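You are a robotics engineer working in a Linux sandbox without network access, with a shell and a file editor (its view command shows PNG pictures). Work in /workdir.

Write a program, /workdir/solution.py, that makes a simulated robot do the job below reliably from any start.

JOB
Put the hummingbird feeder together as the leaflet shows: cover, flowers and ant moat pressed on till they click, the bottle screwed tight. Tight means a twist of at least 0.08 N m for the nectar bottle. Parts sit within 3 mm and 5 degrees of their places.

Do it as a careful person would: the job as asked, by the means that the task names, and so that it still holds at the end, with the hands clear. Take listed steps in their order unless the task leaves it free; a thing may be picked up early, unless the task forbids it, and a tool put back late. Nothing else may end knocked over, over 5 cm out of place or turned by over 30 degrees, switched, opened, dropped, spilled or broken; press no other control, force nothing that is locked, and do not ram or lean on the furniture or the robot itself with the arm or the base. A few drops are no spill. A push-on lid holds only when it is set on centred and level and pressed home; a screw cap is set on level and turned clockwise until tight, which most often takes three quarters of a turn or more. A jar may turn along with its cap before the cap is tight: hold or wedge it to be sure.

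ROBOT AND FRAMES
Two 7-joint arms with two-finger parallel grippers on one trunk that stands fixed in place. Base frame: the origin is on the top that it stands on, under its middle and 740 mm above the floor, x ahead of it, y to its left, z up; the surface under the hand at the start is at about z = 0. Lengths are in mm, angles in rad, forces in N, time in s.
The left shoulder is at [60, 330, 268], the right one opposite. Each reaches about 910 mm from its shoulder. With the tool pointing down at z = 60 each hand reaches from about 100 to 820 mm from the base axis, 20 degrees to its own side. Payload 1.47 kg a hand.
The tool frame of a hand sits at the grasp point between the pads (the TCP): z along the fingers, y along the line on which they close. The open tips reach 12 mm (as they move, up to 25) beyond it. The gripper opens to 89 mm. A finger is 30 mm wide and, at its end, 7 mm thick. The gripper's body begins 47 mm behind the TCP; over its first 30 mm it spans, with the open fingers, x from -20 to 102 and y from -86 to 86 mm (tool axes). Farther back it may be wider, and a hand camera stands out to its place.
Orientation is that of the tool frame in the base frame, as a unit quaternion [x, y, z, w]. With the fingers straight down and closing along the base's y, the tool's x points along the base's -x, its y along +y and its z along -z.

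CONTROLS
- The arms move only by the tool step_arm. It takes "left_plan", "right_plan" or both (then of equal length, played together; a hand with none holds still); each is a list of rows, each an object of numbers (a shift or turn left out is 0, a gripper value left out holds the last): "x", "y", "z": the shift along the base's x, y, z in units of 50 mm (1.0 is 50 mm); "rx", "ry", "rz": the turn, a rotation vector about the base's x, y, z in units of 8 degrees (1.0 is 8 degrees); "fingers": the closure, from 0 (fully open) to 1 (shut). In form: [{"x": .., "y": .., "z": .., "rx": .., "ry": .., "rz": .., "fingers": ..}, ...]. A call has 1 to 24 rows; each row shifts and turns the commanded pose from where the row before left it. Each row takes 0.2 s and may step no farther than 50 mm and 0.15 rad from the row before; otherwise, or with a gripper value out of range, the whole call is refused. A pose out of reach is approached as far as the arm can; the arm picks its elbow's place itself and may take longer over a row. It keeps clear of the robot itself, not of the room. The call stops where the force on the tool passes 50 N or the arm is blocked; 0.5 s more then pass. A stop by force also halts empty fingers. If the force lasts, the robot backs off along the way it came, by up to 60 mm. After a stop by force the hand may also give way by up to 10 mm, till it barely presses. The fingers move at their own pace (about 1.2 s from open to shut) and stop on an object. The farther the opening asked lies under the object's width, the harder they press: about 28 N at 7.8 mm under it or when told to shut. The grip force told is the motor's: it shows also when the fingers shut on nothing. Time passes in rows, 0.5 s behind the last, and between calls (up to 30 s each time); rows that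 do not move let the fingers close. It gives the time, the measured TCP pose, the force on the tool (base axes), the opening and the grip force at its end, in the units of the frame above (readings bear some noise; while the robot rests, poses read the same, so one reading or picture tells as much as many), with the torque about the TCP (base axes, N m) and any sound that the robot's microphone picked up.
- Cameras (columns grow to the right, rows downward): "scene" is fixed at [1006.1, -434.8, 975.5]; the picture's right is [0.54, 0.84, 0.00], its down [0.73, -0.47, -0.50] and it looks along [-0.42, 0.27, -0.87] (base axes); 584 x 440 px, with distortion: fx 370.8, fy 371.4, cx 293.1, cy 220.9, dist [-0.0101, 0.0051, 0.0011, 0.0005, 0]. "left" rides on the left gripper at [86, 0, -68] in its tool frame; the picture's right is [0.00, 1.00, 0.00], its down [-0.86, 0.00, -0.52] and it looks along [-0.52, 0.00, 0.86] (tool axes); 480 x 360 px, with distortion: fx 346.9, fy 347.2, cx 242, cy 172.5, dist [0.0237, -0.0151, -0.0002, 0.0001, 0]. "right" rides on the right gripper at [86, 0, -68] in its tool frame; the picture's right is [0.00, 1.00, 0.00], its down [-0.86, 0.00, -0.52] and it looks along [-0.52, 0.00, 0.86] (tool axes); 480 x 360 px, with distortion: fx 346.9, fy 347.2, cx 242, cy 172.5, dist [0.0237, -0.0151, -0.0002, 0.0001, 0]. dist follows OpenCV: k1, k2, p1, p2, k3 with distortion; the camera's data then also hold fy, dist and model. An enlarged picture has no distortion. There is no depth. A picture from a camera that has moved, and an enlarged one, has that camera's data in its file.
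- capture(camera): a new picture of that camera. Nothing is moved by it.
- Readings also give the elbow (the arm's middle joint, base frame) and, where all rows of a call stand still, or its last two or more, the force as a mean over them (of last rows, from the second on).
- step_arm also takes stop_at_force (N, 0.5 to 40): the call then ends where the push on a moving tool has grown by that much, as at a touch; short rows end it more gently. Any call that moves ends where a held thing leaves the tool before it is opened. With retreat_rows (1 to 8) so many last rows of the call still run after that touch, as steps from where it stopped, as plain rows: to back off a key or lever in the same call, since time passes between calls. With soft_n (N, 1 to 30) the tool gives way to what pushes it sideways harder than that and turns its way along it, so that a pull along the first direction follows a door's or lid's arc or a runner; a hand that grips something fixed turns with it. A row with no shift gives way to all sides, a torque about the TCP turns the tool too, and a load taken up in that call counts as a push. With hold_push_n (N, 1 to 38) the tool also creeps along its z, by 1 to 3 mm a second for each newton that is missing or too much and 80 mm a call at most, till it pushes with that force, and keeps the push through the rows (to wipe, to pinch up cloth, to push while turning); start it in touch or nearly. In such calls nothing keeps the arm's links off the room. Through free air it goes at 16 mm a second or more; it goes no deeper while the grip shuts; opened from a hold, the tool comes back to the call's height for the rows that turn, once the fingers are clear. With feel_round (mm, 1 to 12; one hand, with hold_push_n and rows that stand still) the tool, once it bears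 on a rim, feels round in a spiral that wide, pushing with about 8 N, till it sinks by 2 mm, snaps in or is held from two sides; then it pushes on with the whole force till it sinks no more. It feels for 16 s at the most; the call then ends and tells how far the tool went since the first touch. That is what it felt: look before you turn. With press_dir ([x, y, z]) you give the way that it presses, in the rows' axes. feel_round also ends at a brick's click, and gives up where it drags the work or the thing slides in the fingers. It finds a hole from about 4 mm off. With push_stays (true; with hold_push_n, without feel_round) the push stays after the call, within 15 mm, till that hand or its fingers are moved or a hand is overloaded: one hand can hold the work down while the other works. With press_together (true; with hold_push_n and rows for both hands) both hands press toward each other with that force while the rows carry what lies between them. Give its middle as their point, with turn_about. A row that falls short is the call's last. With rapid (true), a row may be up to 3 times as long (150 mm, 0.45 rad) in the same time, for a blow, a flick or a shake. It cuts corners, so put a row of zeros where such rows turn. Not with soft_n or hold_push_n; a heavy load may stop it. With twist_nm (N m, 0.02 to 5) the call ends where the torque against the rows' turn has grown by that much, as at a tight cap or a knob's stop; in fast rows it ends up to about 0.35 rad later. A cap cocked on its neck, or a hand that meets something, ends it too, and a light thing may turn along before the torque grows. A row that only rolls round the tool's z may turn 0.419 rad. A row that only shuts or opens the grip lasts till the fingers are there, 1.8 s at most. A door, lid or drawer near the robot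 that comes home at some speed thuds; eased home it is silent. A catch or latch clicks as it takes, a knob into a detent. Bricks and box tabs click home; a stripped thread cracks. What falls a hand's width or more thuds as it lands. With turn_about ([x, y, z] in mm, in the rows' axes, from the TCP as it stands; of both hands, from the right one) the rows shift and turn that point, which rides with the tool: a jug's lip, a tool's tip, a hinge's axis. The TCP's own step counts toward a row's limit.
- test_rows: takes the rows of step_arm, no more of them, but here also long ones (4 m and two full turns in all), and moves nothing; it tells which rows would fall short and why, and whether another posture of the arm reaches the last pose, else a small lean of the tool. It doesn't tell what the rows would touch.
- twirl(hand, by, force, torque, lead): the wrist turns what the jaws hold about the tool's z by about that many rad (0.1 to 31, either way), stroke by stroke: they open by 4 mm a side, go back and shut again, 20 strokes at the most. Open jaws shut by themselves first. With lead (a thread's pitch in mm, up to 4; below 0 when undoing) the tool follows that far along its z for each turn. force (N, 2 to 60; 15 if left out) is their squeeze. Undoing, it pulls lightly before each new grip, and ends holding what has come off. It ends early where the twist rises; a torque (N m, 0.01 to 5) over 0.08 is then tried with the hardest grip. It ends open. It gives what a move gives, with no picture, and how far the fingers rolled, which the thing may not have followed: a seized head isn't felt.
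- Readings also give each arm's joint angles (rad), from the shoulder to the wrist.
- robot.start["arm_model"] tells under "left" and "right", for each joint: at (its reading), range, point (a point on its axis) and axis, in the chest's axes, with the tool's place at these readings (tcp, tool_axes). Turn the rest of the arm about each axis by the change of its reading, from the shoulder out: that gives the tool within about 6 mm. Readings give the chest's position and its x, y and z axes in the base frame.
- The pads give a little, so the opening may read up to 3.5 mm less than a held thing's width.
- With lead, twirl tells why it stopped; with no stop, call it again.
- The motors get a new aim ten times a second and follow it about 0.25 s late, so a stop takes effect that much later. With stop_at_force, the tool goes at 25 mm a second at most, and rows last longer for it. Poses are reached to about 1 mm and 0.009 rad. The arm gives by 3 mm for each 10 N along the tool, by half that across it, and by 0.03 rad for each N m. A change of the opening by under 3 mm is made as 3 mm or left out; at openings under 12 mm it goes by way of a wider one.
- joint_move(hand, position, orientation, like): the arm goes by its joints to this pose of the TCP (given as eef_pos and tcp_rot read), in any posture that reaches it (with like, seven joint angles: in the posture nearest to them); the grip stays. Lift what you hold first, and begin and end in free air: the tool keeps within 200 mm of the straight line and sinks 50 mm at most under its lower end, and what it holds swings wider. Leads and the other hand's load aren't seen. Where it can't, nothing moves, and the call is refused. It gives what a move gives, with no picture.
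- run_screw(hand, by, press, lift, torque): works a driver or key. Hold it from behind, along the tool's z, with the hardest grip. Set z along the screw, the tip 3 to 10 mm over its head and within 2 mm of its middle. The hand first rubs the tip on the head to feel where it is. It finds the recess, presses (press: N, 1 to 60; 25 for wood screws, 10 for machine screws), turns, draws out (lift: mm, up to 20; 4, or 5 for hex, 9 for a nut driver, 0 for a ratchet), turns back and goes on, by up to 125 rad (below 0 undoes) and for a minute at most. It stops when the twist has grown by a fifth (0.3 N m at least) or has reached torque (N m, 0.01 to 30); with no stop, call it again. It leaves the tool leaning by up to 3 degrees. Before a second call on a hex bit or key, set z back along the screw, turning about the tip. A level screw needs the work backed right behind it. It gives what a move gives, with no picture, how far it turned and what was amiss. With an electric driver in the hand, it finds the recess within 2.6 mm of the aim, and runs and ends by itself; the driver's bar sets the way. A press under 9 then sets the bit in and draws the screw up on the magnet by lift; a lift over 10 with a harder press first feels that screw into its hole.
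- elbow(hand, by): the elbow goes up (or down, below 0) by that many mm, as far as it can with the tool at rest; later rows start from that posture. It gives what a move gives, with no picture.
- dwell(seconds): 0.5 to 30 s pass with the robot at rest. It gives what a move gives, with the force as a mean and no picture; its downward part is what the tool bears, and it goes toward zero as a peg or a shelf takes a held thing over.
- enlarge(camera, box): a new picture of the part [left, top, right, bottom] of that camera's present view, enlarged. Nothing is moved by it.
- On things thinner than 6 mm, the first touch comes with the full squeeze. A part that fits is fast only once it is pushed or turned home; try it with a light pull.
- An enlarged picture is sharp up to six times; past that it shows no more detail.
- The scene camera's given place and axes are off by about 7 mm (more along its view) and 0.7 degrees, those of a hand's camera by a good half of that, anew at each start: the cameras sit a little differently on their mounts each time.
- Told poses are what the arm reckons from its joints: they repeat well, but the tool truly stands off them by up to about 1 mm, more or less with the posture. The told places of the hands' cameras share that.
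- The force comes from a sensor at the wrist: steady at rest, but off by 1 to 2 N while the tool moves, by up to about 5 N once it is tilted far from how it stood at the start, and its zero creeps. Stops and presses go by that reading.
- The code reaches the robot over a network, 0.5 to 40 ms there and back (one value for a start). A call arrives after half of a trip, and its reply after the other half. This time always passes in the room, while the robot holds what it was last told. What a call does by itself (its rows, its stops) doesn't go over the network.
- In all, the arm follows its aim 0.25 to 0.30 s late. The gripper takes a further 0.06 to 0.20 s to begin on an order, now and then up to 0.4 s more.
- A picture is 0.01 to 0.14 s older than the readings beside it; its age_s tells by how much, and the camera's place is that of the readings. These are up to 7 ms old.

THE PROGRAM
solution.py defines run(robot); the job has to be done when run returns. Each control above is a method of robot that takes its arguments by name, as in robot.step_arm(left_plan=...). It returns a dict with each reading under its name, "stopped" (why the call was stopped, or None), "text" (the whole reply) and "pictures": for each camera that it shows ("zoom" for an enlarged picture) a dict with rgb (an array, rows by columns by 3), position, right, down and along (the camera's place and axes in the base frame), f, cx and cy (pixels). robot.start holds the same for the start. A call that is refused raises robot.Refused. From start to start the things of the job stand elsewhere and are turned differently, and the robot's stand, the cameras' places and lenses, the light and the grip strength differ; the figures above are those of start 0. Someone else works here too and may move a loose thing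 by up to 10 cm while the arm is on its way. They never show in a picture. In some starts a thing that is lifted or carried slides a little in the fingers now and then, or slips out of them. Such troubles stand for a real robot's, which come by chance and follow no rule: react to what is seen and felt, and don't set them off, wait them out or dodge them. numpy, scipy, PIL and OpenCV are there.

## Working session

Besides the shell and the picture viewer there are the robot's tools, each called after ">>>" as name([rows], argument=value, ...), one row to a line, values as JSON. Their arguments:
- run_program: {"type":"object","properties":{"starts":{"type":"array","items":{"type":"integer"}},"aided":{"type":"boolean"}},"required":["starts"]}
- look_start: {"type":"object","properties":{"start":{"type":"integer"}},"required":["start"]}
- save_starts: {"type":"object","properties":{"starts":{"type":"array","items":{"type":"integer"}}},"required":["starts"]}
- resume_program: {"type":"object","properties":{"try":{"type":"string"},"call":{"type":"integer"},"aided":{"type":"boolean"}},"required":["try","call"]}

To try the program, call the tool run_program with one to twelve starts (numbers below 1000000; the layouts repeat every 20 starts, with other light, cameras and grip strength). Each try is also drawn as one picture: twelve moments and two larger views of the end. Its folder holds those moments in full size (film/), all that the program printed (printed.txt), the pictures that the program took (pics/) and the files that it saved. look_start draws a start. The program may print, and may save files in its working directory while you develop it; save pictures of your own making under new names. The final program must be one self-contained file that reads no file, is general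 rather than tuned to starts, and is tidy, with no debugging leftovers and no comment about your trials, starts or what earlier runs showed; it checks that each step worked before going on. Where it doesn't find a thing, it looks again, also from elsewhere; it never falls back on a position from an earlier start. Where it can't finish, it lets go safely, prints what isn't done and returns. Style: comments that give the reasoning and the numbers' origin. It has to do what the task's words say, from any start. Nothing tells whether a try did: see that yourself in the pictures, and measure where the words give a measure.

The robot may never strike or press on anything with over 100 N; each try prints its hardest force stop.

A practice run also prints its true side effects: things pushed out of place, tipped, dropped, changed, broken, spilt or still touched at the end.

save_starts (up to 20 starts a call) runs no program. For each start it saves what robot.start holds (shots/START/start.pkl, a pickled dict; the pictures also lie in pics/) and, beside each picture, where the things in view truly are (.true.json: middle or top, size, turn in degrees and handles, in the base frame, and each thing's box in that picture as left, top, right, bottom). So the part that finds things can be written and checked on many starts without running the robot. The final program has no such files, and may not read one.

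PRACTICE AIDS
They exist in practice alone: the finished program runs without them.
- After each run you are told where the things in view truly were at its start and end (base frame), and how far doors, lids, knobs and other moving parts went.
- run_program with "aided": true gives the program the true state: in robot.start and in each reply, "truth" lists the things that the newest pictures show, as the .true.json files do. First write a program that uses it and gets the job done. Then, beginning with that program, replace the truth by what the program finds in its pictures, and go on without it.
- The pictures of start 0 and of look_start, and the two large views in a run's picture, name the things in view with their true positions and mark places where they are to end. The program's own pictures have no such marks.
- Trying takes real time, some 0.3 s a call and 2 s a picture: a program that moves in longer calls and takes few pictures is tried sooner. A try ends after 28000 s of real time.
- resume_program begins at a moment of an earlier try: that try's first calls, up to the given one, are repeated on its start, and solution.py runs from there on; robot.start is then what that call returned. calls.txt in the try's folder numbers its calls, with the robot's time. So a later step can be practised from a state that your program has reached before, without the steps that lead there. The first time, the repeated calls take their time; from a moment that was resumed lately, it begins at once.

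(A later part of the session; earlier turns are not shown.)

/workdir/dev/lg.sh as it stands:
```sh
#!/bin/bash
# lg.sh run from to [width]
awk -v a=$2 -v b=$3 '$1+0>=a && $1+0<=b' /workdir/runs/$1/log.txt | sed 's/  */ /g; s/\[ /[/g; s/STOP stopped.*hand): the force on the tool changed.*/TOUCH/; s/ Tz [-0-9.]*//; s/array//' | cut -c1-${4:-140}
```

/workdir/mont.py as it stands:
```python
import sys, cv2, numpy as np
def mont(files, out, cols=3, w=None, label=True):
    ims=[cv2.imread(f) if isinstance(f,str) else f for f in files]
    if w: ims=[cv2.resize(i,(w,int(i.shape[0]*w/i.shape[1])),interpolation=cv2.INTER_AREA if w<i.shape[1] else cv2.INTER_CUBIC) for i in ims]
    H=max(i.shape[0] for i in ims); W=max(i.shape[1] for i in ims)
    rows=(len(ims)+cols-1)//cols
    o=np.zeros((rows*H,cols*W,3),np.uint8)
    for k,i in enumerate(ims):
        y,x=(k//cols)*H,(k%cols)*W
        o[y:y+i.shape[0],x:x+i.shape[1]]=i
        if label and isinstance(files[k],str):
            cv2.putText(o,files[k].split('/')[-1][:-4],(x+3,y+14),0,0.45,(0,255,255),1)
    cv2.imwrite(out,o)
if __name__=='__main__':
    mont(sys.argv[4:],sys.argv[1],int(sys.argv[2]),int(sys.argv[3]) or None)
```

```bash
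cd /workdir; sed -n 1,310p src/60_job.py
```

```text
# ---------------------------------------------------------------- the job

LIFT = 55.0
HOVER = 25.0  # how far over the feeder a part waits while both are measured
TRIES = 8


@dataclass
class Held:
    part: Part
    hand: str
    grip: Grip
    width: float  # what the jaws read when they had shut on it
    origin: tuple  # the tool's pose then

    def __post_init__(self):
        self.pose = compose(invert(self.origin), self.part.pose)  # the part's, in the tool frame
        self.gripped = self.pose  # kept till it slides, so that small errors of sight don't add up


@dataclass
class Target:
    """Somewhere to put a part: a seat in the feeder, or else a place on the table."""
    place: np.ndarray
    tilt: float = 0.0  # None for as it lay
    cost: float = 0.0
    seat: np.ndarray = None


def pick_ways(part, grip):
    """Ways in to the part and up with it, and their costs: the jaws had best close level, and
    otherwise than in an earlier try."""
    grasps = part.grasps(grip)
    ways = [[drawn_back(grasp, part.kind.back), grasp, shifted(grasp, LIFT * Z)] for grasp in grasps]
    tried = [sum(length(turn_between(grasp[1], each)) < 0.4 for each in part.taken_from) for grasp in grasps]
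    return ways, np.array([1.5 * abs(grasp[1][2, 1]) for grasp in grasps]) + 0.7 * np.array(tried)


def put_rotations(held, tilt):
    """The rotations in which a held part can be put down at a tilt, or without one as it lay."""
    if tilt is None:
        return [turn(yaw * Z) @ held.origin[1] @ held.pose[1] for yaw in around(16)]
    axis = held.pose[1][:, 2]
    across = unit(np.cross(Y, axis))
    jaws_level = np.c_[across, np.cross(axis, across), axis].T @ held.pose[1]
    return [rotation @ jaws_level for each in {tilt, -tilt} for rotation in leaning(each, around(16))]


def put_ways(held, targets):
    """Ways down to the targets with a held part and back without it, and their costs."""
    kind, gripper, ways, costs = held.part.kind, hand_balls(held.grip.opening), [], []
    for target in targets:
        for rotation in put_rotations(held, target.tilt):
            lying = kind.shape.standing(rotation, target.place, target.place[2])
            tool = compose(lying, invert(held.pose))
            # Where the fingers would meet the table first, the part drops the last few mm.
            lowest = (tool[0][2] + gripper[:, :3] @ tool[1][2] - gripper[:, 3]).min()
            drop = np.clip(1.5 - lowest, 0, 6)
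            tool = shifted(tool, drop * Z)
            ways.append([shifted(tool, (kind.entry + HOVER) * Z), tool, drawn_back(tool, kind.back)])
            # A part whose top leans toward the robot is the easier to take again.
            lean = rotation[:, 2] * (1, 1, 0)
            costs.append(target.cost + 0.1 * drop + 0.5 * (length(lean) + lean @ unit(target.place)))
    return ways, np.array(costs)


def sweep_way(start, shift):
    return [shifted(start, by) for by in (LIFT * Z, 0 * Z, shift / 2, shift, shift + LIFT * Z)]


def nudge_ways(table, flower):
    """Ways for the shut fingers to push a flower, upright or leaning, and their costs."""
    fingers, ways, costs = fingers_shape(0).points - tip_reach(0) * Z, [], []
    place = vec(*flower.place[:2], flower.shape.lowest(flower.pose))
    ends = sum(table.spot_costs(place + far * COMPASS, flower, 60) for far in (35, 70))
    for (way, cost), back, aside, roll in product(zip(COMPASS, ends), (0, 0.45, 0.9), (0, 0.4, -0.4), around(4)):
        rotation = turn(azimuth(way) * Z) @ turn(aside * X) @ turn(-back * Y) @ turn(roll * Z) @ DOWN
        tips = place - 33 * way - 22 * aside * np.cross(Z, way) + (3 - (fingers @ rotation[2]).min()) * Z
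        ways.append(sweep_way((tips - tip_reach(0) * rotation[:, 2], rotation), 80 * way))
        costs.append(cost + back + abs(aside))
    return ways, np.array(costs)


class Job:
    """The steps of the leaflet. Each is a method that says whether it is done, and is called again
    till it is, so that after any mishap the work goes on from what is then seen."""

    def __init__(self, robot):
        self.rig = Rig(robot)
        self.table = Table(self.rig)
        self.held = None
        self.home = set()  # the parts that have clicked or are tight

    def run(self):
        table = self.table
        steps = [('finding the parts', self.find_parts, 1),
                 ('the ring', self.lay_ring, 1),
                 ('the cover', lambda: self.click_in([table.cover]), 1),
                 ('the flowers', lambda: self.click_in(table.flowers), 3),
                 ('the bottle', self.screw_in, 1),
                 ('the ant moat', lambda: self.click_in([table.moat]), 1)]
        while steps and self.persist(*steps[0]):
            del steps[0]
        self.persist('clearing the hands', self.clear_hands, 1)
        undone = [step[0] for step in steps] + ['a part that came loose again'] * (self.loose_fits() > 0)
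        print('Not done: ' + ', '.join(undone) if undone else 'The feeder is assembled.')

    def persist(self, name, step, patience):
        mishap = False
        for _ in range(TRIES * patience):
            try:
                if mishap:
                    self.recover()
                    mishap = False
                if step():
                    return True
            except (Failed, self.rig.robot.Refused) as why:
                print(f'{name}: {why}')
                mishap = True
        return False

    # ------------------------------------------------------------ the steps

    def find_parts(self):
        """Lifts both hands over the leaflet's height first, as its place is not known yet."""
        for hand in HANDS:
            height = self.rig.pose(hand)[0][2]
            if height < 325:
                self.rig.shift(hand, (330 - height) * Z)
        self.table.take_stock()
        return True

    def lay_ring(self):
        """Stands the basin where both hands can work on it, and lays the ring over it."""
        table = self.table
        basin, ring = table.basin, table.ring
        if basin not in table.mounted:
            table.locate(basin)
            here = basin.pose[0] * (1, 1, 0)
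            site, cost = table.free_spot(basin, here, 120)
            if table.spot_costs(here[None], basin, 120, [ring])[0] > cost + 1 and self.move(basin, site):
                return False
            table.frame = here, np.eye(3)
            table.mount(basin, np.zeros(3))
        table.locate(ring)
        # The ring gives no click. It is on when it is seen to lie level on the basin's flange.
        seat = table.seats(ring)[0]
        off = ring.pose[0] - table.place_of(seat)
        if abs(off[2]) < 2 and length(off[:2]) < 12 and tilt_of(ring.pose) < 0.03:
            table.mount(ring, seat)
            table.note(ring, ring.pose, ring.view)
            return True
        if self.bring(ring):
            self.release()
            table.unmount(ring)
        return False

    def click_in(self, parts):
        """Gets one more of the parts home, and says whether that was the last."""
        table = self.table
        part = min((each for each in parts if each not in self.home),
                   key=lambda each: (each not in table.mounted, each.pose is None, each.tries))
        part.tries += 1
        if part not in table.mounted:
            self.find(part)
            if not self.bring(part):
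                return False
            self.press(self.held.hand, part)
            self.release()
        if self.loose_fits(part):
            self.tamp(part)
        if not self.rig.clicked:
            table.unmount(part)
            raise Failed(f'the {part.name} does not click')
        self.settle(part)
        if self.home.issuperset(parts):
            self.mend()
        return self.home.issuperset(parts)

    def loose_fits(self, *joining):
        """How many clicks are still to be heard, of the parts that were home and of any more."""
        return max(sum(bool(part.kind.tamp) for part in self.home.union(joining)) - self.rig.fits, 0)

    def mend(self):
        """If something was heard to pop apart, presses one part after the other till it clicks."""
        for part in list(self.table.mounted):
            if part.kind.tamp and self.loose_fits():
                try:
                    self.tamp(part)
                except Failed:
                    self.recover()

    def screw_in(self):
        """Stands the bottle in the cover's boss, takes it anew from above and turns it tight."""
        table = self.table
        if table.bottle not in table.mounted:
            table.locate(table.bottle)
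            if not self.bring(table.bottle):
                return False
            self.release()
        self.screw(table.bottle)
        self.settle(table.bottle)
        return True

    def clear_hands(self):
        self.recover()
        for hand in sorted(HANDS, key=lambda each: each in self.rig.parked):
            self.rig.park(hand)
        return True

    def settle(self, part):
        self.table.mount(part, self.table.mounted[part] * (1, 1, 0) + part.kind.seat * Z)
        self.home.add(part)

    # ------------------------------------------------------------ taking and putting down

    def pick_space(self, part, hand, grip, planning=False):
        at, rotation = part.pose
        snags = [(*(at + rotation @ (x, y, 0))[:2], radius, at[2] + top)
                 for x, y, radius, top in part.kind.snags]
        return self.rig.space(hand, grip.opening, [part], np.reshape(snags, (-1, 4)), planning=planning)

    def plan(self, part, targets):
        """The hand, grip and target that cost least from taking a part to putting it, or None."""
        options = [(grip.cost + 0.4 * rank + part.misses.count((hand, grip)), hand, grip, target)
                   for rank, hand in enumerate(self.rig.free_hands(part.place))
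                   for grip in part.kind.grips for target in targets
                   if grip.seats or target.seat is None]
        best, least, picks = None, np.inf, {}
        for cost, hand, grip, target in sorted(options, key=lambda each: each[0] + each[3].cost):
            if cost + target.cost + 0.3 > least:
                break  # no later option can be much better
            if (hand, grip) not in picks:
                ways, costs = pick_ways(part, grip)
                space = self.pick_space(part, hand, grip, planning=True)
                costs = costs + space.postures(ways, least_gap=0.5)[0]
                grasp = ways[costs.argmin()][1]
                picks[hand, grip] = costs.min(), Held(part, hand, grip, grip.width, grasp)
            taking, held = picks[hand, grip]
            if cost + target.cost + taking + 0.3 < least:
                ways, costs = put_ways(held, [target])
                space = self.rig.space(hand, grip.opening, [part], planning=True)
                cost += taking + (space.postures(ways, least_gap=0.5)[0] + costs).min()
                if cost < least:
                    best, least = (hand, grip, target), cost
        return best

    def rests(self, part, place):
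        return [Target(place, tilt, 3 * rank) for rank, tilt in enumerate((*part.kind.lay, None))]

    def handy_spot(self, part, near):
        return self.table.free_spot(part, near, part.shape.size / 2 + 45)[0]

    def bring(self, part):
        """Takes a part into its seat and keeps hold of it there. If no grip allows that, it is only
        laid down more handily or given more room, and the answer is False."""
        table = self.table
        if part.failures < 3:
            plan = self.plan(part, [Target(table.place_of(seat), seat=seat) for seat in table.seats(part)])
            if plan is not None:
                self.pick(part, *plan[:2])
                self.insert(plan[2].seat)
                return True
            if self.move(part, self.handy_spot(part, part.place)):
                return False
        part.failures = 0
        self.make_room(part)
        return False

    def move(self, part, place):
        plan = self.plan(part, self.rests(part, place))
        if plan is not None:
            self.pick(part, *plan[:2])
            self.put_down(self.rests(part, place))
        return plan is not None

    def pick(self, part, hand, grip):
        rig, table = self.rig, self.table
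        rig.use(hand)
        rig.fingers(hand, grip.opening)
        part.misses.append((hand, grip))  # if it is needed again, this grip did not do
        part.failures += 1
        choice = rig.reach(hand, *pick_ways(part, grip), self.pick_space(part, hand, grip), 0.5)
        part.taken_from.append(rig.pose(hand)[1])
        if not table.confirm(part, hand):
            part.doubt('is no longer as it was')
        way = pick_ways(part, grip)[0][choice]
        if np.isinf(self.pick_space(part, hand, grip).postures([way], least_gap=-2)[0][0]):
            raise Failed(f'the {part.name} has shifted out of this grip\'s reach')
        grasp = way[1]
        rig.line(hand, drawn_back(grasp, part.kind.back - 10))
        if rig.feel(hand, grasp, 5) > 3:
            raise Failed(f'the fingers met something on their way to the {part.name}')
        rig.fingers(hand, 0)
        width = rig.width(hand)
        if not 0.6 * grip.width < width < grip.width + 4:
            rig.fingers(hand, grip.opening)
            raise Failed(f'the fingers missed the {part.name}')
        # Along the tool's y the jaws have centred the part, whatever the arm missed by.
        missed = (rig.pose(hand)[0] - grasp[0]) @ grasp[1] * (1, 0, 1)
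        self.held = Held(part, hand, grip, width, shifted(grasp, grasp[1] @ missed))
        table.note(part, None)
        self.note_load()
        self.lift()
        self.look_in_hand()
        part.failures = 0

    def lift(self):
```

```bash
cd /workdir; sed -n 311,620p src/60_job.py
```

```text
        """Straight up, or from under an overhang first out sideways, just off the table."""
        rig, hand = self.rig, self.held.hand
        at, rotation = rig.pose(hand)
        space = rig.space(hand)
        shifts = np.vstack([reach * COMPASS for reach in (0, 40, 80, 120)])
        rotations = np.tile(rotation, (len(shifts), 1, 1))
        costs = np.linalg.norm(shifts, axis=1) / 10 + sum(
            weight * space.overlaps(at + share * shifts + up * Z, rotations)
            for weight, share, up in ((1, 1, LIFT), (0.3, 1, 10), (0.3, 0.6, 10), (0.3, 0.3, 10)))
        shift = shifts[costs.argmin()]
        if shift.any():
            for step in (10 * Z, 10 * Z + shift):
                rig.feel(hand, (at + step, rotation), 5)
            at = at + shift
        rig.line(hand, (at + LIFT * Z, rotation))
        self.check_hold()

    def holding(self):
        return self.rig.width(self.held.hand) > 0.7 * self.held.width

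    def check_hold(self):
        if not self.holding():
            raise Failed(f'the {self.held.part.name} slipped out')

    def note_load(self):
        (at, rotation), balls = self.held.pose, self.held.part.shape.balls
        self.rig.load[self.held.hand] = np.c_[at + balls[:, :3] @ rotation.T, balls[:, 3]]

    def look_in_hand(self):
        """Measures the held part, which can slide and turn between the pads."""
        held, shape = self.held, self.held.part.shape
        middle = shape.middle(compose(self.rig.pose(held.hand), held.pose))
        view = self.rig.close_up(held.hand, middle, shape.size + 20)
        pose, share = measure_held(shape, held.gripped, view)
        if share < 0.5:
            return held.part.doubt('is not in the fingers as it should be')
        held.pose = pose
        if length(pose[0] - held.gripped[0]) > 4:
            held.gripped = pose
        self.note_load()

    def carry(self, ways, costs):
        """Takes the held part to the top of the best of the ways, and returns that way's bottom."""
        held = self.held
        self.rig.use(held.hand)
        space = self.rig.space(held.hand, held.grip.opening, loaded=False)
        choice = self.rig.reach(held.hand, ways, costs, space, -1)
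        self.check_hold()
        return ways[choice][1]

    def put_down(self, targets):
        """Sets the held part on the table, if need be back where it came from."""
        held = self.held
        try:
            goal = self.carry(*put_ways(held, targets))
        except NoWay:
            goal = self.carry([[shifted(held.origin, LIFT * Z), held.origin]], 0)
        self.rig.feel(held.hand, goal)
        self.release()

    def release(self):
        """Opens the fingers and draws back. A part that is not mounted is guessed to be below."""
        rig, held = self.rig, self.held
        part, tool = held.part, rig.pose(held.hand)
        rig.fingers(held.hand, held.grip.opening)
        self.held, rig.load[held.hand] = None, NO_BALLS
        if part not in self.table.mounted:
            pose = compose(tool, held.pose)
            self.table.guess(part, part.shape.middle(pose), pose[1])
        rig.line(held.hand, drawn_back(tool, part.kind.back))

    def recover(self):
        """After a mishap: gets the hands out of tight places, and empty."""
        rig = self.rig
        if self.held and (not self.holding() or self.held.part in self.table.mounted):
            self.release()
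        for hand in HANDS:
            pose = rig.pose(hand)
            if rig.space(hand, loaded=False).gaps(rig.joints(hand)).min() < 15 and pose[0][2] < 250:
                loaded = len(rig.load[hand])
                rig.feel(hand, shifted(pose, LIFT * Z) if loaded else drawn_back(pose, 70), 10)
        if self.held:
            spot = self.handy_spot(self.held.part, rig.pose(self.held.hand)[0])
            self.put_down(self.rests(self.held.part, spot))

    # ------------------------------------------------------------ tight corners

    def find(self, part):
        """Locates a loose part. A flower can hide under the ring, so the feeder is moved off it."""
        try:
            self.table.locate(part)
        except Missing:
            if part in self.table.flowers and part.given_room_by.count(self.table.ring) < 3:
                part.given_room_by.append(self.table.ring)
                self.shove()
            raise

    def make_room(self, part):
        """Does one more thing for a part that no hand gets at, the safest first."""
        rig, table = self.rig, self.table
        for hand, out in product(HANDS, (0.0, 0.9)):
            if from_shoulder(hand, part.place) < 150:  # the shoulder's bulge may hang over it
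                rig.use(hand)
                rig.park(hand, out)
                if self.move(part, self.handy_spot(part, part.place)):
                    return
        for each in table.neighbours(part, part.shape.size / 2 + part.leeway - 80):
            if each in part.given_room_by or each is table.board:
                continue
            part.given_room_by.append(each)
            if each not in table.mounted:
                table.locate(each)
                away = each.place + 120 * unit(each.place - part.place)
                if self.move(each, self.handy_spot(each, away)):
                    return
            elif each is table.ring and self.shove(part):
                return
        # A push is the least sure, so first the arm is allowed some way beyond the fence.
        if not (part in table.flowers and part.leeway > 150 and self.nudge(part)):
            part.leeway = min(part.leeway + 75, 300)
            raise Failed(f'no hand gets at the {part.name}')

    def shove(self, away_from=None):
        """Slides the feeder 80 mm over the table. The open fingers cradle the ring's rim, which
        they meet 93 mm from the axis, with their tips just over a flower that may lie there."""
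        table = self.table
        table.locate(table.anchor)
        centre = table.frame[0]
        costs = sum(table.spot_costs(centre + far * COMPASS, table.ring, 120, table.mounted)
                    for far in (40, 80))
        if away_from is not None:
            costs += 6 * COMPASS @ unit(away_from.place - centre)
        ways = [sweep_way((centre - 103 * way + (30 + tip_reach(OPEN)) * Z, turn(azimuth(way) * Z) @ DOWN),
                          90 * way) for way in COMPASS]
        gone = self.sweep(ways, costs, OPEN, table.mounted)
        if gone is not None:
            table.set_frame(centre + gone * 8 / 9, table.frame[1])
            table.locate(table.anchor)
        return gone is not None

    def nudge(self, flower):
        """Pushes a flower some 70 mm over the table with the tips of the shut fingers."""
        ways, costs = nudge_ways(self.table, flower)
        gone = self.sweep(ways, costs, 0, [flower])
        if gone is not None:
            self.table.guess(flower, flower.place + gone * 7 / 8, flower.pose[1])
        return gone is not None

    def sweep(self, ways, costs, opening, pushed):
        """Goes along the best of the ways. Returns how far that went sideways, or None."""
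        rig = self.rig
        for hand in rig.free_hands(ways[0][0][0]):
            rig.use(hand)
            rig.fingers(hand, opening)
            with suppress(NoWay):
                _, start, _, end, _ = ways[rig.reach(hand, ways, costs, rig.space(hand, without=pushed), 0.5)]
                if rig.feel(hand, start) < 3:
                    rig.feel(hand, end, 8)
                gone = (rig.pose(hand)[0] - start[0]) * (1, 1, 0)
                rig.shift(hand, LIFT * Z - gone / 10)
                return gone
        return None

    # ------------------------------------------------------------ joining

    def insert(self, seat):
        """Lowers the held part into its seat, as far as it goes without force."""
        rig, table, held = self.rig, self.table, self.held
        part, hand, kind = held.part, held.hand, held.part.kind
        self.carry(*put_ways(held, [Target(table.place_of(seat))]))
        rig.clicked = False
        # The chamfers catch a part from 2 mm off; after two misses it is tried that far aside.
        for aside in (0 * X, 0 * X, 2.5 * X, -2.5 * X, 2.5 * Y, -2.5 * Y):
            self.look_in_hand()
            if not table.track(hand, held):
                table.locate(table.anchor)
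                self.carry(*put_ways(held, [Target(table.place_of(seat))]))
                self.look_in_hand()
            rotation = rig.pose(hand)[1] @ held.pose[1]
            upright = swing(rotation[:, 2], Z) @ rotation
            if self.lower(compose((table.place_of(seat) + aside, upright), invert(held.pose))):
                if part is table.cover:
                    table.frame = table.frame[0], upright
                table.mount(part, seat + kind.loose * Z)
                return
        raise Failed(f'the {part.name} does not go in')

    def lower(self, goal):
        """One try at the seat. If the part stays on the rim, it is raised again."""
        rig, hand, kind = self.rig, self.held.hand, self.held.part.kind
        rig.tare(hand)
        # Each move takes up what the one before missed by.
        for height in (kind.entry + HOVER / 2, kind.entry + 5, -1):
            if rig.feel(hand, shifted(goal, height * Z)) > 2.5:
                break
        self.check_hold()
        stop = rig.pose(hand)
        if rig.clicked or stop[0][2] - goal[0][2] < min(kind.loose + 4, (kind.loose + kind.entry) / 2):
            return True
        rig.line(hand, shifted(stop, 8 * Z))
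        if rig.force_at_rest(hand)[2] < -1:  # it has caught after all, and the feeder hangs on it
            rig.feel(hand, stop)
            return True
        rig.line(hand, shifted(goal, (kind.entry + HOVER) * Z))
        return False

    def press(self, hand, part):
        """Bears down harder and harder till the part clicks or the fingers slide down it, then
        eases off. The arm yields like a spring, so each 3 mm that it is sent on add about 5 N.

        Under load it also creeps sideways, and a few N on the moat would pry the cover off. So it
        gives way to that force."""
        rig = self.rig
        start, sent = rig.pose(hand)[0], np.zeros(3)
        while (self.loose_fits(part) and rig.force(hand)[2] < 43 and sent[2] > -60
               and start[2] - rig.pose(hand)[0][2] < part.kind.loose + 3):
            step = rig.force(hand) * (0.5, 0.5, 0) - 3 * Z
            rig.shift(hand, step)
            sent += step
        rig.shift(hand, rig.pose(hand)[0] - start - sent)

    def come_above(self, part, opening, height, rise):
        """Brings a hand, fingers down, over a mounted part. Returns it and the pose in which the
        finger tips are at a height over the part's foot."""
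        rig, table = self.rig, self.table

        def goal(rotation):
            return part.pose[0] + (height + tip_reach(opening)) * Z, rotation

        for hand in rig.free_hands(part.place):
            rig.use(hand)
            rig.fingers(hand, opening)
            poses = [goal(turn(yaw * Z) @ DOWN) for yaw in around(12)]
            try:
                choice = rig.reach(hand, [[shifted(pose, rise * Z), pose] for pose in poses],
                                   space=rig.space(hand, without=[part]), least_gap=-1)
            except NoWay:
                continue
            if not table.track(hand):
                table.locate(table.anchor)
                raise Failed('the feeder was not where it had been')
            rig.line(hand, shifted(goal(poses[choice][1]), (rise - 10) * Z))
            return hand, goal(poses[choice][1])
        raise NoWay(f'no hand gets over the {part.name}')

    def tamp(self, part):
        """Presses a part home with the finger tips on its top, where they cannot slide."""
        rig = self.rig
        hand, goal = self.come_above(part, *part.kind.tamp, 35)
        rig.tare(hand)
        rig.feel(hand, shifted(goal, -5 * Z))
        if abs(rig.pose(hand)[0][2] - goal[0][2]) < 3.5:
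            self.press(hand, part)
        rig.shift(hand, 35 * Z)

    def screw(self, bottle):
        """Turns the bottle clockwise in strokes of the wrist. The push keeps the thread in mesh and
        wedges the feeder on the table, which then holds about 0.2 N m against the turning."""
        rig = self.rig
        hand, goal = self.come_above(bottle, 72, 75, 70)
        standing = rig.feel(hand, goal) < 3
        first, last = rig.free_roll(hand, [bottle])
        zero, turned, tight = rig.twist(hand), 0.0, False
        while standing and not tight and turned < 32:
            rig.roll(hand, first - rig.spin(hand), 0.41)
            rig.fingers(hand, 0)
            standing = abs(rig.width(hand) - 54) < 3
            if standing:
                # Tight comes after about 13 rad. Far past that, the feeder must be turning along.
                push = 15 if turned < 19 else 21
                if rig.roll(hand, last - 0.9 - first, 0.21, hold_push_n=push, twist_nm=0.06):
                    tight = self.tighten(hand, push, zero)
                turned += max(rig.spin(hand) - first, 1)
                rig.push(hand, 1.5)
            rig.fingers(hand, 72)
        rig.shift(hand, 70 * Z)
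        if not standing:
            self.table.unmount(bottle)
            raise Failed('the bottle does not stand in the cover')
        if not tight:
            raise Failed('the bottle does not get tight')

    def tighten(self, hand, push, zero):
        """Turns on in small steps, as a stop by twist gives a little back, till the twist is twice
        the 0.08 N m that is asked, or has stayed well over it."""
        over = 0
        for _ in range(8):
            self.rig.roll(hand, 0.1, 0.21, hold_push_n=push)
            twist = abs(self.rig.twist(hand) - zero)
            over = over + 1 if twist > 0.105 else 0
            if twist > 0.155 or over == 4:
                return True
        return False


def run(robot):
    Job(robot).run()
```

```bash
cd /workdir; dev/lg.sh 027_start28 225 300 190 | head -90; cat exp/dev.py | head -90
```

```text
225.5 #195 leg<reach<aim l [478.4 -64. 184.5] tilt 16 F [0.1 0.1 -0.5] w 24.6 q7 2.49 
225.5 SEE identify cover v59 [476.1 -63.6 44.9] tilt 0.0 low 29.9 share 0.99 err [0.1 -0.6 -0.1] tilt 0 
227.8 #197 leg<reach<aim l [330.5 77.8 277.1] tilt 1 F [-0.2 -0.2 -0.6] w 24.6 q7 1.90 
227.8 SPOT flower [427.8 136.7 12.3] v60
229.7 #199 leg<reach<aim l [400.8 137.3 97.2] tilt 13 F [-0.2 0. -0.1] w 24.6 q7 2.33 
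229.7 SEE identify flower v61 [429.1 138.6 12.4] tilt 41.4 low -0.0 share 0.97 err [-1.9 0.6 0.4] tilt 42 
229.7 PLAN flower ('left', 'grip 1', ([518.9, -64.1, 45. ]), 0.0, True) cpu 0.4
231.8 #201 fingers<pick<bring l [400.7 136.9 97.3] tilt 13 F [-0.2 -0.2 0.1] w 24.6 q7 2.34 
236.9 #202 leg<reach<pick l [386.1 134.6 123.7] tilt 27 F [-0.1 0.2 -0.2] w 24.6 q7 -1.41 
238.0 #203 leg<reach<pick l [386.3 134.8 83.4] tilt 27 F [-0.1 -0.1 -0.2] w 24.6 q7 -1.70 
238.0 SEE confirm flower v62 [429.3 137.7 12.3] tilt 41.4 low -0.1 share 0.91 err [-1.7 -0.3 0.3] tilt 42 
239.0 #205 line<pick<bring l [390.8 134.6 75.1] tilt 27 F [-0.5 -0.2 0.2] w 24.6 q7 -1.72 
241.4 #206 feel<pick<bring l [411.5 136.9 34.5] tilt 27 F [-0.4 0. 0. ] w 24.6 q7 -2.06 
242.8 #207 fingers<pick<bring l [411.5 137. 34.4] tilt 27 F [-0.4 0.1 0. ] w 14.0 q7 -2.06 
243.9 #208 line<lift<pick l [410.7 136.7 90. ] tilt 27 F [0. -0.2 -0.4] w 14.0 q7 -1.59 
243.9 HAND flower v63 d [0.7 0. 1.2] [0. -0.5 -0.4] share 0.79 err [-1.2 0.1 -0.2] tilt 41 
247.0 #210 leg<reach<carry l [519.6 -64. 121.1] tilt 14 F [0.3 0.4 -0.2] w 14.0 q7 -0.61 
247.0 HAND flower v64 d [1.3 -0. 0.7] [0. -0.5 -0.8] share 0.87 err [0.7 -0.2 -0.3] tilt 0 
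247.0 SEE follow cover v65 [477.3 -63.3 45. ] tilt 0.0 low 30.0 share 0.97 err [1.3 -0.3 -0. ] tilt 0 
248.4 dwell [0.3, 0.2, -0.3] [-0.2, -0.1, 0.2]
249.4 #214 feel<lower<insert l [519.8 -64.2 108.7] tilt 14 F [0.1 0. -0.1] w 14.0 q7 -0.60 
250.3 #215 feel<lower<insert l [520. -62.4 100.6] tilt 14 F [0. -0.1 -0.2] w 14.0 q7 -0.60 
251.8 #216 feel<lower<insert l [521.1 -63.9 88.3] tilt 14 F [0. -0.1 0.4] w 14.0 q7 -0.60 TOUCH
252.5 #217 line<shift<press l [521. -64.3 88.1] tilt 13 F [0. 0.7 4.2] w 14.0 q7 -0.60 
253.3 #218 line<shift<press l [521.2 -64.2 87.8] tilt 13 F [-0.7 1.2 8.4] w 14.0 q7 -0.60 
254.0 #219 line<shift<press l [521.3 -63.8 86.7] tilt 13 F [-1.2 1.3 11. ] w 14.0 q7 -0.59 heard: snap
254.8 #220 line<shift<press l [521. -63.5 86.8] tilt 14 F [-0.2 -0.8 1.9] w 14.0 q7 -0.59 
255.9 #221 fingers<release<click_in l [521.2 -63.9 85.9] tilt 14 F [0.1 0.1 0.3] w 25.4 q7 -0.60 
256.9 #222 line<release<click_in l [532.6 -62.5 139.7] tilt 14 F [0.3 -0.2 -0.6] w 25.4 q7 -0.60 
259.1 #223 leg<reach<park l [248.8 421.4 558.5] tilt 0 F [-0.1 -0.2 0. ] w 25.4 q7 0.44 
263.8 #224 leg<reach<aim r [398. -31.1 273.7] tilt 43 F [-0.2 0.4 0.4] w 88.9 q7 2.46 
265.4 #225 leg<reach<aim r [241.3 -249.7 166.9] tilt 29 F [-0.3 0.1 0.3] w 88.9 q7 2.50 
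266.5 #226 leg<reach<aim r [259.8 -323.1 129.6] tilt 27 F [-0.4 0. 0.2] w 88.9 q7 2.33 
266.5 SEE identify bottle v66 [276.8 -368.3 30.4] tilt 78.5 low 0.0 share 0.02 err [-579.2 -661.3 3.4] tilt 90 LOW
268.4 #228 leg<reach<aim r [216.6 -246.8 240.4] tilt 13 F [-0.2 0.5 0.2] w 88.9 q7 1.95 
268.4 SPOT bottle None v67
270.8 #230 leg<reach<aim r [414.5 -320.7 398. ] tilt 61 F [-0.5 0.2 0.4] w 88.9 q7 2.13 STOP stopped (right hand): the arm was blocked (forearm on something outside); the commanded pose is n
270.8 PRINT the bottle: the right arm was stopped: stopped (right hand): the arm was blocked (forearm on something outside); the commanded pose is now the measured one
272.1 #231 leg<reach<aim r [334.8 -280.5 333. ] tilt 35 F [-0.5 0.2 0.2] w 88.9 q7 1.92 the right forearm leant on something, up to 31 N|stops so far: 1
273.1 #232 leg<reach<aim r [216.1 -247.1 240.4] tilt 13 F [0. -0.2 0.2] w 88.9 q7 1.96 stops so far: 1
273.1 SPOT bottle None v68
275.6 #234 leg<reach<aim r [387.1 -338.3 369.2] tilt 57 F [-0.6 0.3 0.5] w 88.9 q7 2.16 STOP stopped (right hand): the arm was blocked (forearm on something outside); the commanded pose is n
275.6 PRINT the bottle: the right arm was stopped: stopped (right hand): the arm was blocked (forearm on something outside); the commanded pose is now the measured one
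276.6 #235 leg<reach<aim r [387.1 -338.4 409.5] tilt 58 F [-0.4 0.2 0.4] w 88.9 q7 1.96 the right forearm leant on something, up to 38 N|hardest press of base, trunk or arm so far: 37 N|stop
278.0 #236 leg<reach<aim r [216.1 -246.8 240.7] tilt 13 F [-0.6 0.2 0.4] w 88.9 q7 1.96 hardest press of base, trunk or arm so far: 37 N|stops so far: 2
278.0 SPOT bottle None v69
281.3 #238 leg<reach<aim r [358.4 -230.6 270.3] tilt 44 F [-0.3 -0.1 0.4] w 88.9 q7 2.07 STOP stopped (right hand): the arm was blocked (forearm on something outside); the commanded pose is 
281.3 PRINT the bottle: the right arm was stopped: stopped (right hand): the arm was blocked (forearm on something outside); the commanded pose is now the measured one
282.9 #239 leg<reach<aim r [216.1 -247. 240.8] tilt 13 F [0. 0.1 0.2] w 88.9 q7 1.95 hardest press of base, trunk or arm so far: 121 N|stops so far: 3
282.9 SPOT bottle None v70
285.6 #241 leg<reach<aim r [409.4 -293. 278.3] tilt 54 F [-0.2 0.2 0.5] w 88.9 q7 0.89 STOP stopped (right hand): the arm was blocked (forearm on something outside); the commanded pose is no
285.6 PRINT the bottle: the right arm was stopped: stopped (right hand): the arm was blocked (forearm on something outside); the commanded pose is now the measured one
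287.2 #242 leg<reach<aim r [332.9 -281.9 352.4] tilt 34 F [0. 0. 0.4] w 88.9 q7 1.12 the right forearm leant on something, up to 9 N|hardest press of base, trunk or arm so far: 121 N|stops s
288.9 #243 leg<reach<aim r [215.8 -246.9 240.8] tilt 13 F [0. 0. 0.1] w 88.9 q7 1.95 hardest press of base, trunk or arm so far: 121 N|stops so far: 4
288.9 SPOT bottle None v71
290.7 #245 leg<reach<aim r [265. -289.1 363.2] tilt 34 F [-0.2 0. 0.4] w 88.9 q7 1.89 STOP stopped (right hand): the arm was blocked (upper arm on something outside); the commanded pose is n
290.7 PRINT the bottle: the right arm was stopped: stopped (right hand): the arm was blocked (upper arm on something outside); the commanded pose is now the measured one
291.9 #246 leg<reach<aim r [216.1 -247.2 240.4] tilt 13 F [-0.1 0. 0.2] w 88.9 q7 1.96 the right upper arm leant on something, up to 10 N|hardest press of base, trunk or arm so far: 121 N|st
291.9 SPOT bottle None v72
296.2 #248 leg<reach<aim r [368.1 -397.6 655.1] tilt 113 F [-0.6 0.3 0.2] w 88.9 q7 1.66 STOP stopped (right hand): the arm was blocked (forearm on something outside); the commanded pose is 
296.2 PRINT the bottle: the right arm was stopped: stopped (right hand): the arm was blocked (forearm on something outside); the commanded pose is now the measured one
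299.0 #249 leg<reach<aim r [216.4 -246.4 240.1] tilt 13 F [0.4 -0.4 -0.3] w 88.9 q7 1.95 hardest press of base, trunk or arm so far: 121 N|stops so far: 6
299.0 SPOT bottle None v73


# ---- development layer: logs and overlays only
CAP = 900
def _dev():
    import os, sys, time, pickle, resource, traceback, builtins
    np.set_printoptions(precision=1, suppress=True, linewidth=250)
    G = globals(); log = open('log.txt', 'w'); st = dict(t=0, n=0, truth=[], k=0, fit=None); os.makedirs('ov', exist_ok=True); store = open('views.pkl', 'wb')
    def P(*a): builtins.print('%5.1f' % st['t'], *a, file=log, flush=True)
    def pr(*a): P('PRINT', *a); builtins.print('%.0f' % st['t'], *a)
    G['print'] = pr
    def wrap(cls, name):
        def deco(f):
            old = getattr(cls, name) if cls else G[name]
            new = lambda *a, **k: f(old, *a, **k)
            setattr(cls, name, new) if cls else G.__setitem__(name, new)
        return deco
    def where():
        f, names = sys._getframe(3), []
        while f and len(names) < 3:
            if f.f_code.co_name not in ('<lambda>', '_', 'step', '<genexpr>'): names.append(f.f_code.co_name)
            f = f.f_back
        return '<'.join(names)
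    def keep(v):
        if not hasattr(v, 'id'):
            v.id = st['k'] = st['k'] + 1
            d = {k: x for k, x in v.__dict__.items() if k not in ('logs', 'colours', 'robot_mask', 'rgb')}; d['png'] = cv2.imencode('.png', v.rgb)[1]; d['truth'] = st['truth']; d['t'] = st['t']; d['where'] = where()
            pickle.dump(('view', d), store); store.flush()
        return v
    def overlay(view, shape, pose, name, text):
        im = np.ascontiguousarray(view.rgb[:, :, ::-1]).copy(); im[view.robot_mask > 0] = im[view.robot_mask > 0] * 0.75 + (40, 10, 0)
        loc = contour(shape, pose, view, 5)[0]; W = pose[0] + loc @ pose[1].T
        for u, ok in zip(view.project(W), view.shows(W)):
            if abs(u).max() < 3000: cv2.circle(im, tuple(np.round(u * 8).astype(int).tolist()), 8, (0, 255, 0) if ok else (255, 0, 0), -1, shift=3)
        cv2.putText(im, text, (4, 20), 0, .6, (0, 255, 255), 2); cv2.imwrite('ov/%03d_%s.jpg' % (view.id, name), im)
        pickle.dump(('fit', dict(id=view.id, name=name, pose=pose, text=text, mask=np.packbits(view.robot_mask))), store); store.flush()
    def against(part, pose):
        c = part.shape.middle(pose); L = [t for t in st['truth'] if part.name in t['name']]
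        if not L: return ''
        t = min(L, key=lambda t: length(t['centre'] - c)); return 'err %s tilt %s' % (c - t['centre'], t['tilt'])
    @wrap(Rig, 'call')
    def _(old, self, control, **k):
        try: r = old(self, control, **k)
        except self.robot.Refused as e: P('REFUSED', control, where(), str(e)[:200]); raise
        st['t'] = r.get('time_s', st['t']); st['n'] += 1; st['truth'] = r.get('truth') or st['truth']
        if st['t'] > CAP: raise SystemError('time cap')
        if control == 'dwell': P('dwell', r['left_force'], r['right_force']); return r
        if control in ('capture', 'enlarge'):
            if r.get('heard'): P('HEARD', r['heard'])
            return r
        h = k.get('hand') or [x for x in k if 'plan' in x][0][:-5]; at, R = self.pose(h)
        extra = '|'.join(l for l in r['text'].split('\n') if not l.startswith(('left_', 'right_', 'chest', 'time_s', 'truth', 'stopped')) and 'joints allow' not in l)[:200]
        P('  #%d' % st['n'], where(), h[0], at, 'tilt %.0f' % np.degrees(angle_between(R[:, 2], -Z)), 'F', np.array(r[h + '_force']), 'Tz', self.twist(h), 'w', self.width(h), 'q7 %.2f' % self.spin(h), k.get('hold_push_n', ''), ('STOP ' + r['stopped'][:110]) if r['stopped'] else '', extra)
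        return r
    @wrap(Rig, 'view_of')
    def _(old, *a): return keep(old(*a))
    @wrap(Rig, 'calibrate')
    def _(old, self, hand):
        b = self.calibration[hand]; old(self, hand)
        if b != self.calibration[hand]: P('calib', hand, self.correction[hand][0], '%.2f' % self.calibration[hand])
    @wrap(Table, 'accept')
    def _(old, self, part, pose, share, view):
        w = where().split('<')[0]; w = sys._getframe(2).f_code.co_name
        P('SEE', w, part.name, 'v%d' % view.id, part.shape.middle(pose), 'tilt %.1f' % np.degrees(tilt_of(pose)), 'low %.1f' % part.shape.lowest(pose), 'share %.2f' % share, against(part, pose), 'LOW' if share <= part.kind.enough else '')
        overlay(view, part.shape, pose, w + '_' + part.name, '%.0fs %s %.2f' % (st['t'], w, share)); return old(self, part, pose, share, view)
    @wrap(None, 'fit')
    def _(old, shape, pose, views, *a, **k):
        r = old(shape, pose, views, *a, **k); st['fit'] = ((st['fit'] or [])[-1:] + [(r, views[-1])]); return r
    @wrap(None, 'measure_held')
    def _(old, shape, b, v):
        r, share = old(shape, b, v); part = sys._getframe(2).f_locals['held'].part; pose = compose(v.tool, r)
        P('HAND', part.name, 'v%d' % v.id, 'd', shape.middle(r) - shape.middle(b), np.degrees(turn_between(b[1], r[1])), 'share %.2f' % share, against(part, pose), 'LOW' if share < .5 else '')
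        pickle.dump(('fit', dict(id=v.id, name='guess_' + part.name, pose=b, text='')), store)
        overlay(v, shape, pose, 'hand_' + part.name, '%.0fs hand %.2f' % (st['t'], share)); return r, share
    @wrap(Table, 'spot')
    def _(old, self, views, parts, *a):
        old(self, views, parts, *a)
        for p in parts: P('SPOT', p.name, p.pose and p.place, 'v%d' % views[-1].id)
        if len(parts) > 1: P('leaflet', None if self.leaflet is None else self.leaflet.round().tolist(), 'tall', len(self.rig.obstacles['tall']))
    @wrap(Table, 'refine_board')
    def _(old, self, *a): old(self, *a); P('BOARD', self.board.place, '%.0f' % np.degrees(azimuth(self.board.pose[1][:, 0])), ['%.2f' % f[0][1] for f in st['fit']])
    @wrap(Job, 'plan')
    def _(old, self, part, targets):
        t0 = time.process_time(); r = old(self, part, targets)
        P('PLAN', part.name, r and (r[0], 'grip %d' % part.kind.grips.index(r[1]), r[2].place, r[2].tilt, r[2].seat is not None), 'cpu %.1f' % (time.process_time() - t0)); return r
    @wrap(Job, 'run')
    def _(old, self):
        try: old(self)
        except Exception: P(traceback.format_exc()); raise
        finally: P('END cpu %.0f' % time.process_time(), 'MB', resource.getrusage(0).ru_maxrss // 1024)
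```

```bash
cd /workdir; ls runs/027_start28 runs/027_start28/film; tail -30 runs/027_start28/printed.txt | cut -c1-220
```

```text
runs/027_start28:
calls.txt
film
film.png
log.txt
ov
pics
printed.txt
solution.py
views.pkl

runs/027_start28/film:
00_0s.png
01_17s.png
02_51s.png
03_70s.png
04_87s.png
05_103s.png
06_132s.png
07_156s.png
08_184s.png
09_217s.png
10_271s.png
11_312s.png
271 the bottle: the right arm was stopped: stopped (right hand): the arm was blocked (forearm on something outside); the commanded pose is now the measured one
276 the bottle: the right arm was stopped: stopped (right hand): the arm was blocked (forearm on something outside); the commanded pose is now the measured one
281 the bottle: the right arm was stopped: stopped (right hand): the arm was blocked (forearm on something outside); the commanded pose is now the measured one
286 the bottle: the right arm was stopped: stopped (right hand): the arm was blocked (forearm on something outside); the commanded pose is now the measured one
291 the bottle: the right arm was stopped: stopped (right hand): the arm was blocked (upper arm on something outside); the commanded pose is now the measured one
296 the bottle: the right arm was stopped: stopped (right hand): the arm was blocked (forearm on something outside); the commanded pose is now the measured one
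302 the bottle: the right arm was stopped: stopped (right hand): the arm was blocked (upper arm on something outside); the commanded pose is now the measured one
305 the bottle: the right arm was stopped: stopped (right hand): the arm was blocked (forearm on something outside); the commanded pose is now the measured one
307 clearing the hands: the right arm was stopped: stopped (right hand): the arm was blocked (forearm on something outside); the commanded pose is now the measured one
312 Not done: the bottle, the ant moat
```

```bash
cd /workdir; dev/lg.sh 027_start28 0 40 260 | head -50; python3 mont.py v/a.png 2 800 runs/027_start28/film/00_0s.png runs/027_start28/film/09_217s.png runs/027_start28/film/10_271s.png runs/027_start28/film/11_312s.png
```

```text
 1.2 #1 line<shift<find_parts l [509. 318.8 329.7] tilt 0 F [-0.2 0. -0.4] w 88.9 q7 2.53 
 2.3 #2 line<shift<find_parts r [435.4 -156.4 329.9] tilt 0 F [0. -0.2 -0.1] w 88.9 q7 -2.47 
 4.3 #3 leg<reach<park r [389.1 -290. 573.3] tilt 3 F [-0.2 0.1 0.2] w 88.9 q7 -2.40 
 5.8 #4 leg<reach<park r [269.4 -329.8 557.6] tilt 0 F [-0.2 0. 0.1] w 88.9 q7 -2.09 
 8.5 #5 leg<reach<survey l [469.3 147.8 441.3] tilt 15 F [-0.1 0. -0.2] w 88.9 q7 2.11 
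 11.7 #6 leg<reach<survey l [383.3 348.1 483.1] tilt 7 F [-0.1 0.3 -0.2] w 88.9 q7 1.62 
 11.7 calib left [3.2 1.4 -5.3] 0.93
 13.0 #10 line<survey<take_stock l [324.1 337.6 484. ] tilt 7 F [-0.3 0.1 0.4] w 88.9 q7 1.68 
 15.9 #12 leg<reach<survey l [496. 289.6 484.3] tilt 7 F [-0.3 0.4 0.1] w 88.9 q7 -0.09 
 16.9 #14 line<survey<take_stock l [495.9 230.5 482. ] tilt 7 F [0. 0.3 0. ] w 88.9 q7 -0.23 
 19.0 #16 leg<reach<survey l [410.1 305.8 483.5] tilt 7 F [-0.1 -0.2 0.1] w 88.9 q7 -1.41 
 20.2 #18 line<survey<take_stock l [350. 305.7 483.8] tilt 7 F [-0.1 0. -0.1] w 88.9 q7 -1.33 
 25.4 #20 leg<reach<survey l [498.8 240.4 483.1] tilt 7 F [-0.1 0.2 -0.2] w 88.9 q7 2.68 
 26.4 #22 line<survey<take_stock l [485.6 298.9 483.8] tilt 7 F [-0.1 -0.1 0.1] w 88.9 q7 2.78 
 28.4 #24 leg<reach<park l [248.7 421.6 598.2] tilt 0 F [-0.1 0.1 0. ] w 88.9 q7 2.55 
 29.5 #25 leg<reach<park l [249.3 421.4 557.9] tilt 0 F [-0.3 0.3 -0.1] w 88.9 q7 2.52 
 31.0 #26 leg<reach<survey r [498.4 -240.3 483.2] tilt 7 F [-0.4 0.3 0.2] w 88.9 q7 -2.72 
 31.0 calib right [2.6 0.6 1.4] 1.00
 32.1 #30 line<survey<take_stock r [485.7 -298.7 483.5] tilt 7 F [-0.1 0.1 0.1] w 88.9 q7 -2.84 
 34.3 #32 leg<reach<survey r [383.5 -347.8 483.1] tilt 7 F [0.2 0.1 0. ] w 88.9 q7 -1.62 
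 35.5 #34 line<survey<take_stock r [323. -337.6 483. ] tilt 7 F [-0.2 -0.1 -0.1] w 88.9 q7 -1.68 
 38.3 #36 leg<reach<survey r [495.6 -289.3 483.9] tilt 7 F [0. 0.2 0.1] w 88.9 q7 0.09 
 39.3 #38 line<survey<take_stock r [495.9 -230.3 482.8] tilt 7 F [0.1 0.6 0.4] w 88.9 q7 0.23 
```

View /workdir/v/a.png

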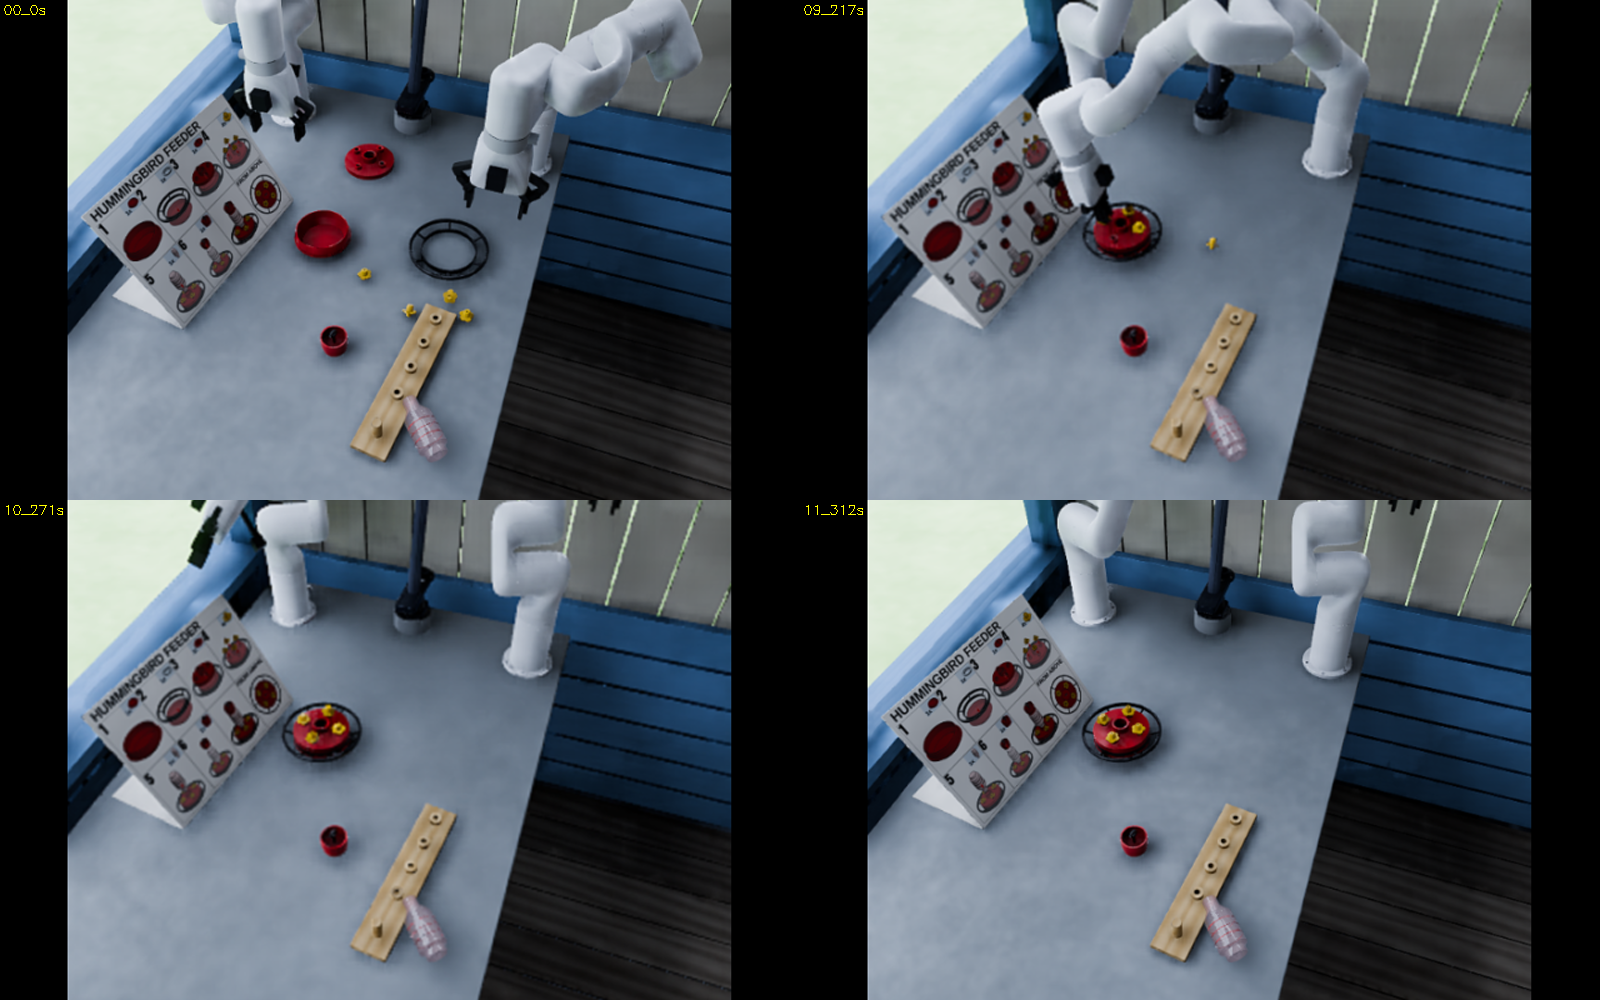

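```bash
cd /workdir; grep -n "SPOT\|leaflet" runs/027_start28/log.txt | head -14 | cut -c1-220; sed -n 222,252p runs/027_start28/calls.txt | cut -c1-420
```

```text
26: 42.4 SPOT basin [474.  -66.   19.2] v20
27: 42.4 SPOT ring [418.  222.    9.1] v20
28: 42.4 SPOT cover [198. -58.  15.] v20
29: 42.4 SPOT bottle [ 306. -402.   27.] v20
30: 42.4 SPOT moat [734.  70.  28.] v20
31: 42.4 SPOT board None v20
32: 42.4 SPOT flower [546.  258.   12.3] v20
33: 42.4 SPOT flower [610.  186.   12.3] v20
34: 42.4 SPOT flower [578.  302.   12.3] v20
35: 42.4 SPOT flower [794.  250.   12.3] v20
36: 42.4 leaflet [[801.0, -238.0, 0.0], [361.0, -181.0, 0.0], [341.0, -340.0, 280.0], [780.0, -396.0, 280.0]] tall 426
113:134.8 SPOT flower [548.   72.   12.3] v39
169:193.6 SPOT flower [604.  192.   12.3] v52
198:227.8 SPOT flower [427.8 136.7  12.3] v60
222 256.9 s step_arm
223 259.1 s joint_move
224 263.8 s joint_move
225 265.4 s joint_move
226 266.5 s joint_move
227 266.5 s enlarge
228 268.4 s joint_move
229 268.4 s capture
230 270.8 s joint_move
231 272.1 s joint_move
232 273.1 s joint_move
233 273.1 s capture
234 275.6 s joint_move
235 276.6 s joint_move
236 278.0 s joint_move
237 278.0 s capture
238 281.3 s joint_move
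239 282.9 s joint_move
240 282.9 s capture
241 285.6 s joint_move
242 287.2 s joint_move
243 288.9 s joint_move
244 288.9 s capture
245 290.7 s joint_move
246 291.9 s joint_move
247 291.9 s capture
248 296.2 s joint_move
249 299.0 s joint_move
250 299.0 s capture
251 301.9 s joint_move
252 303.2 s joint_move
```

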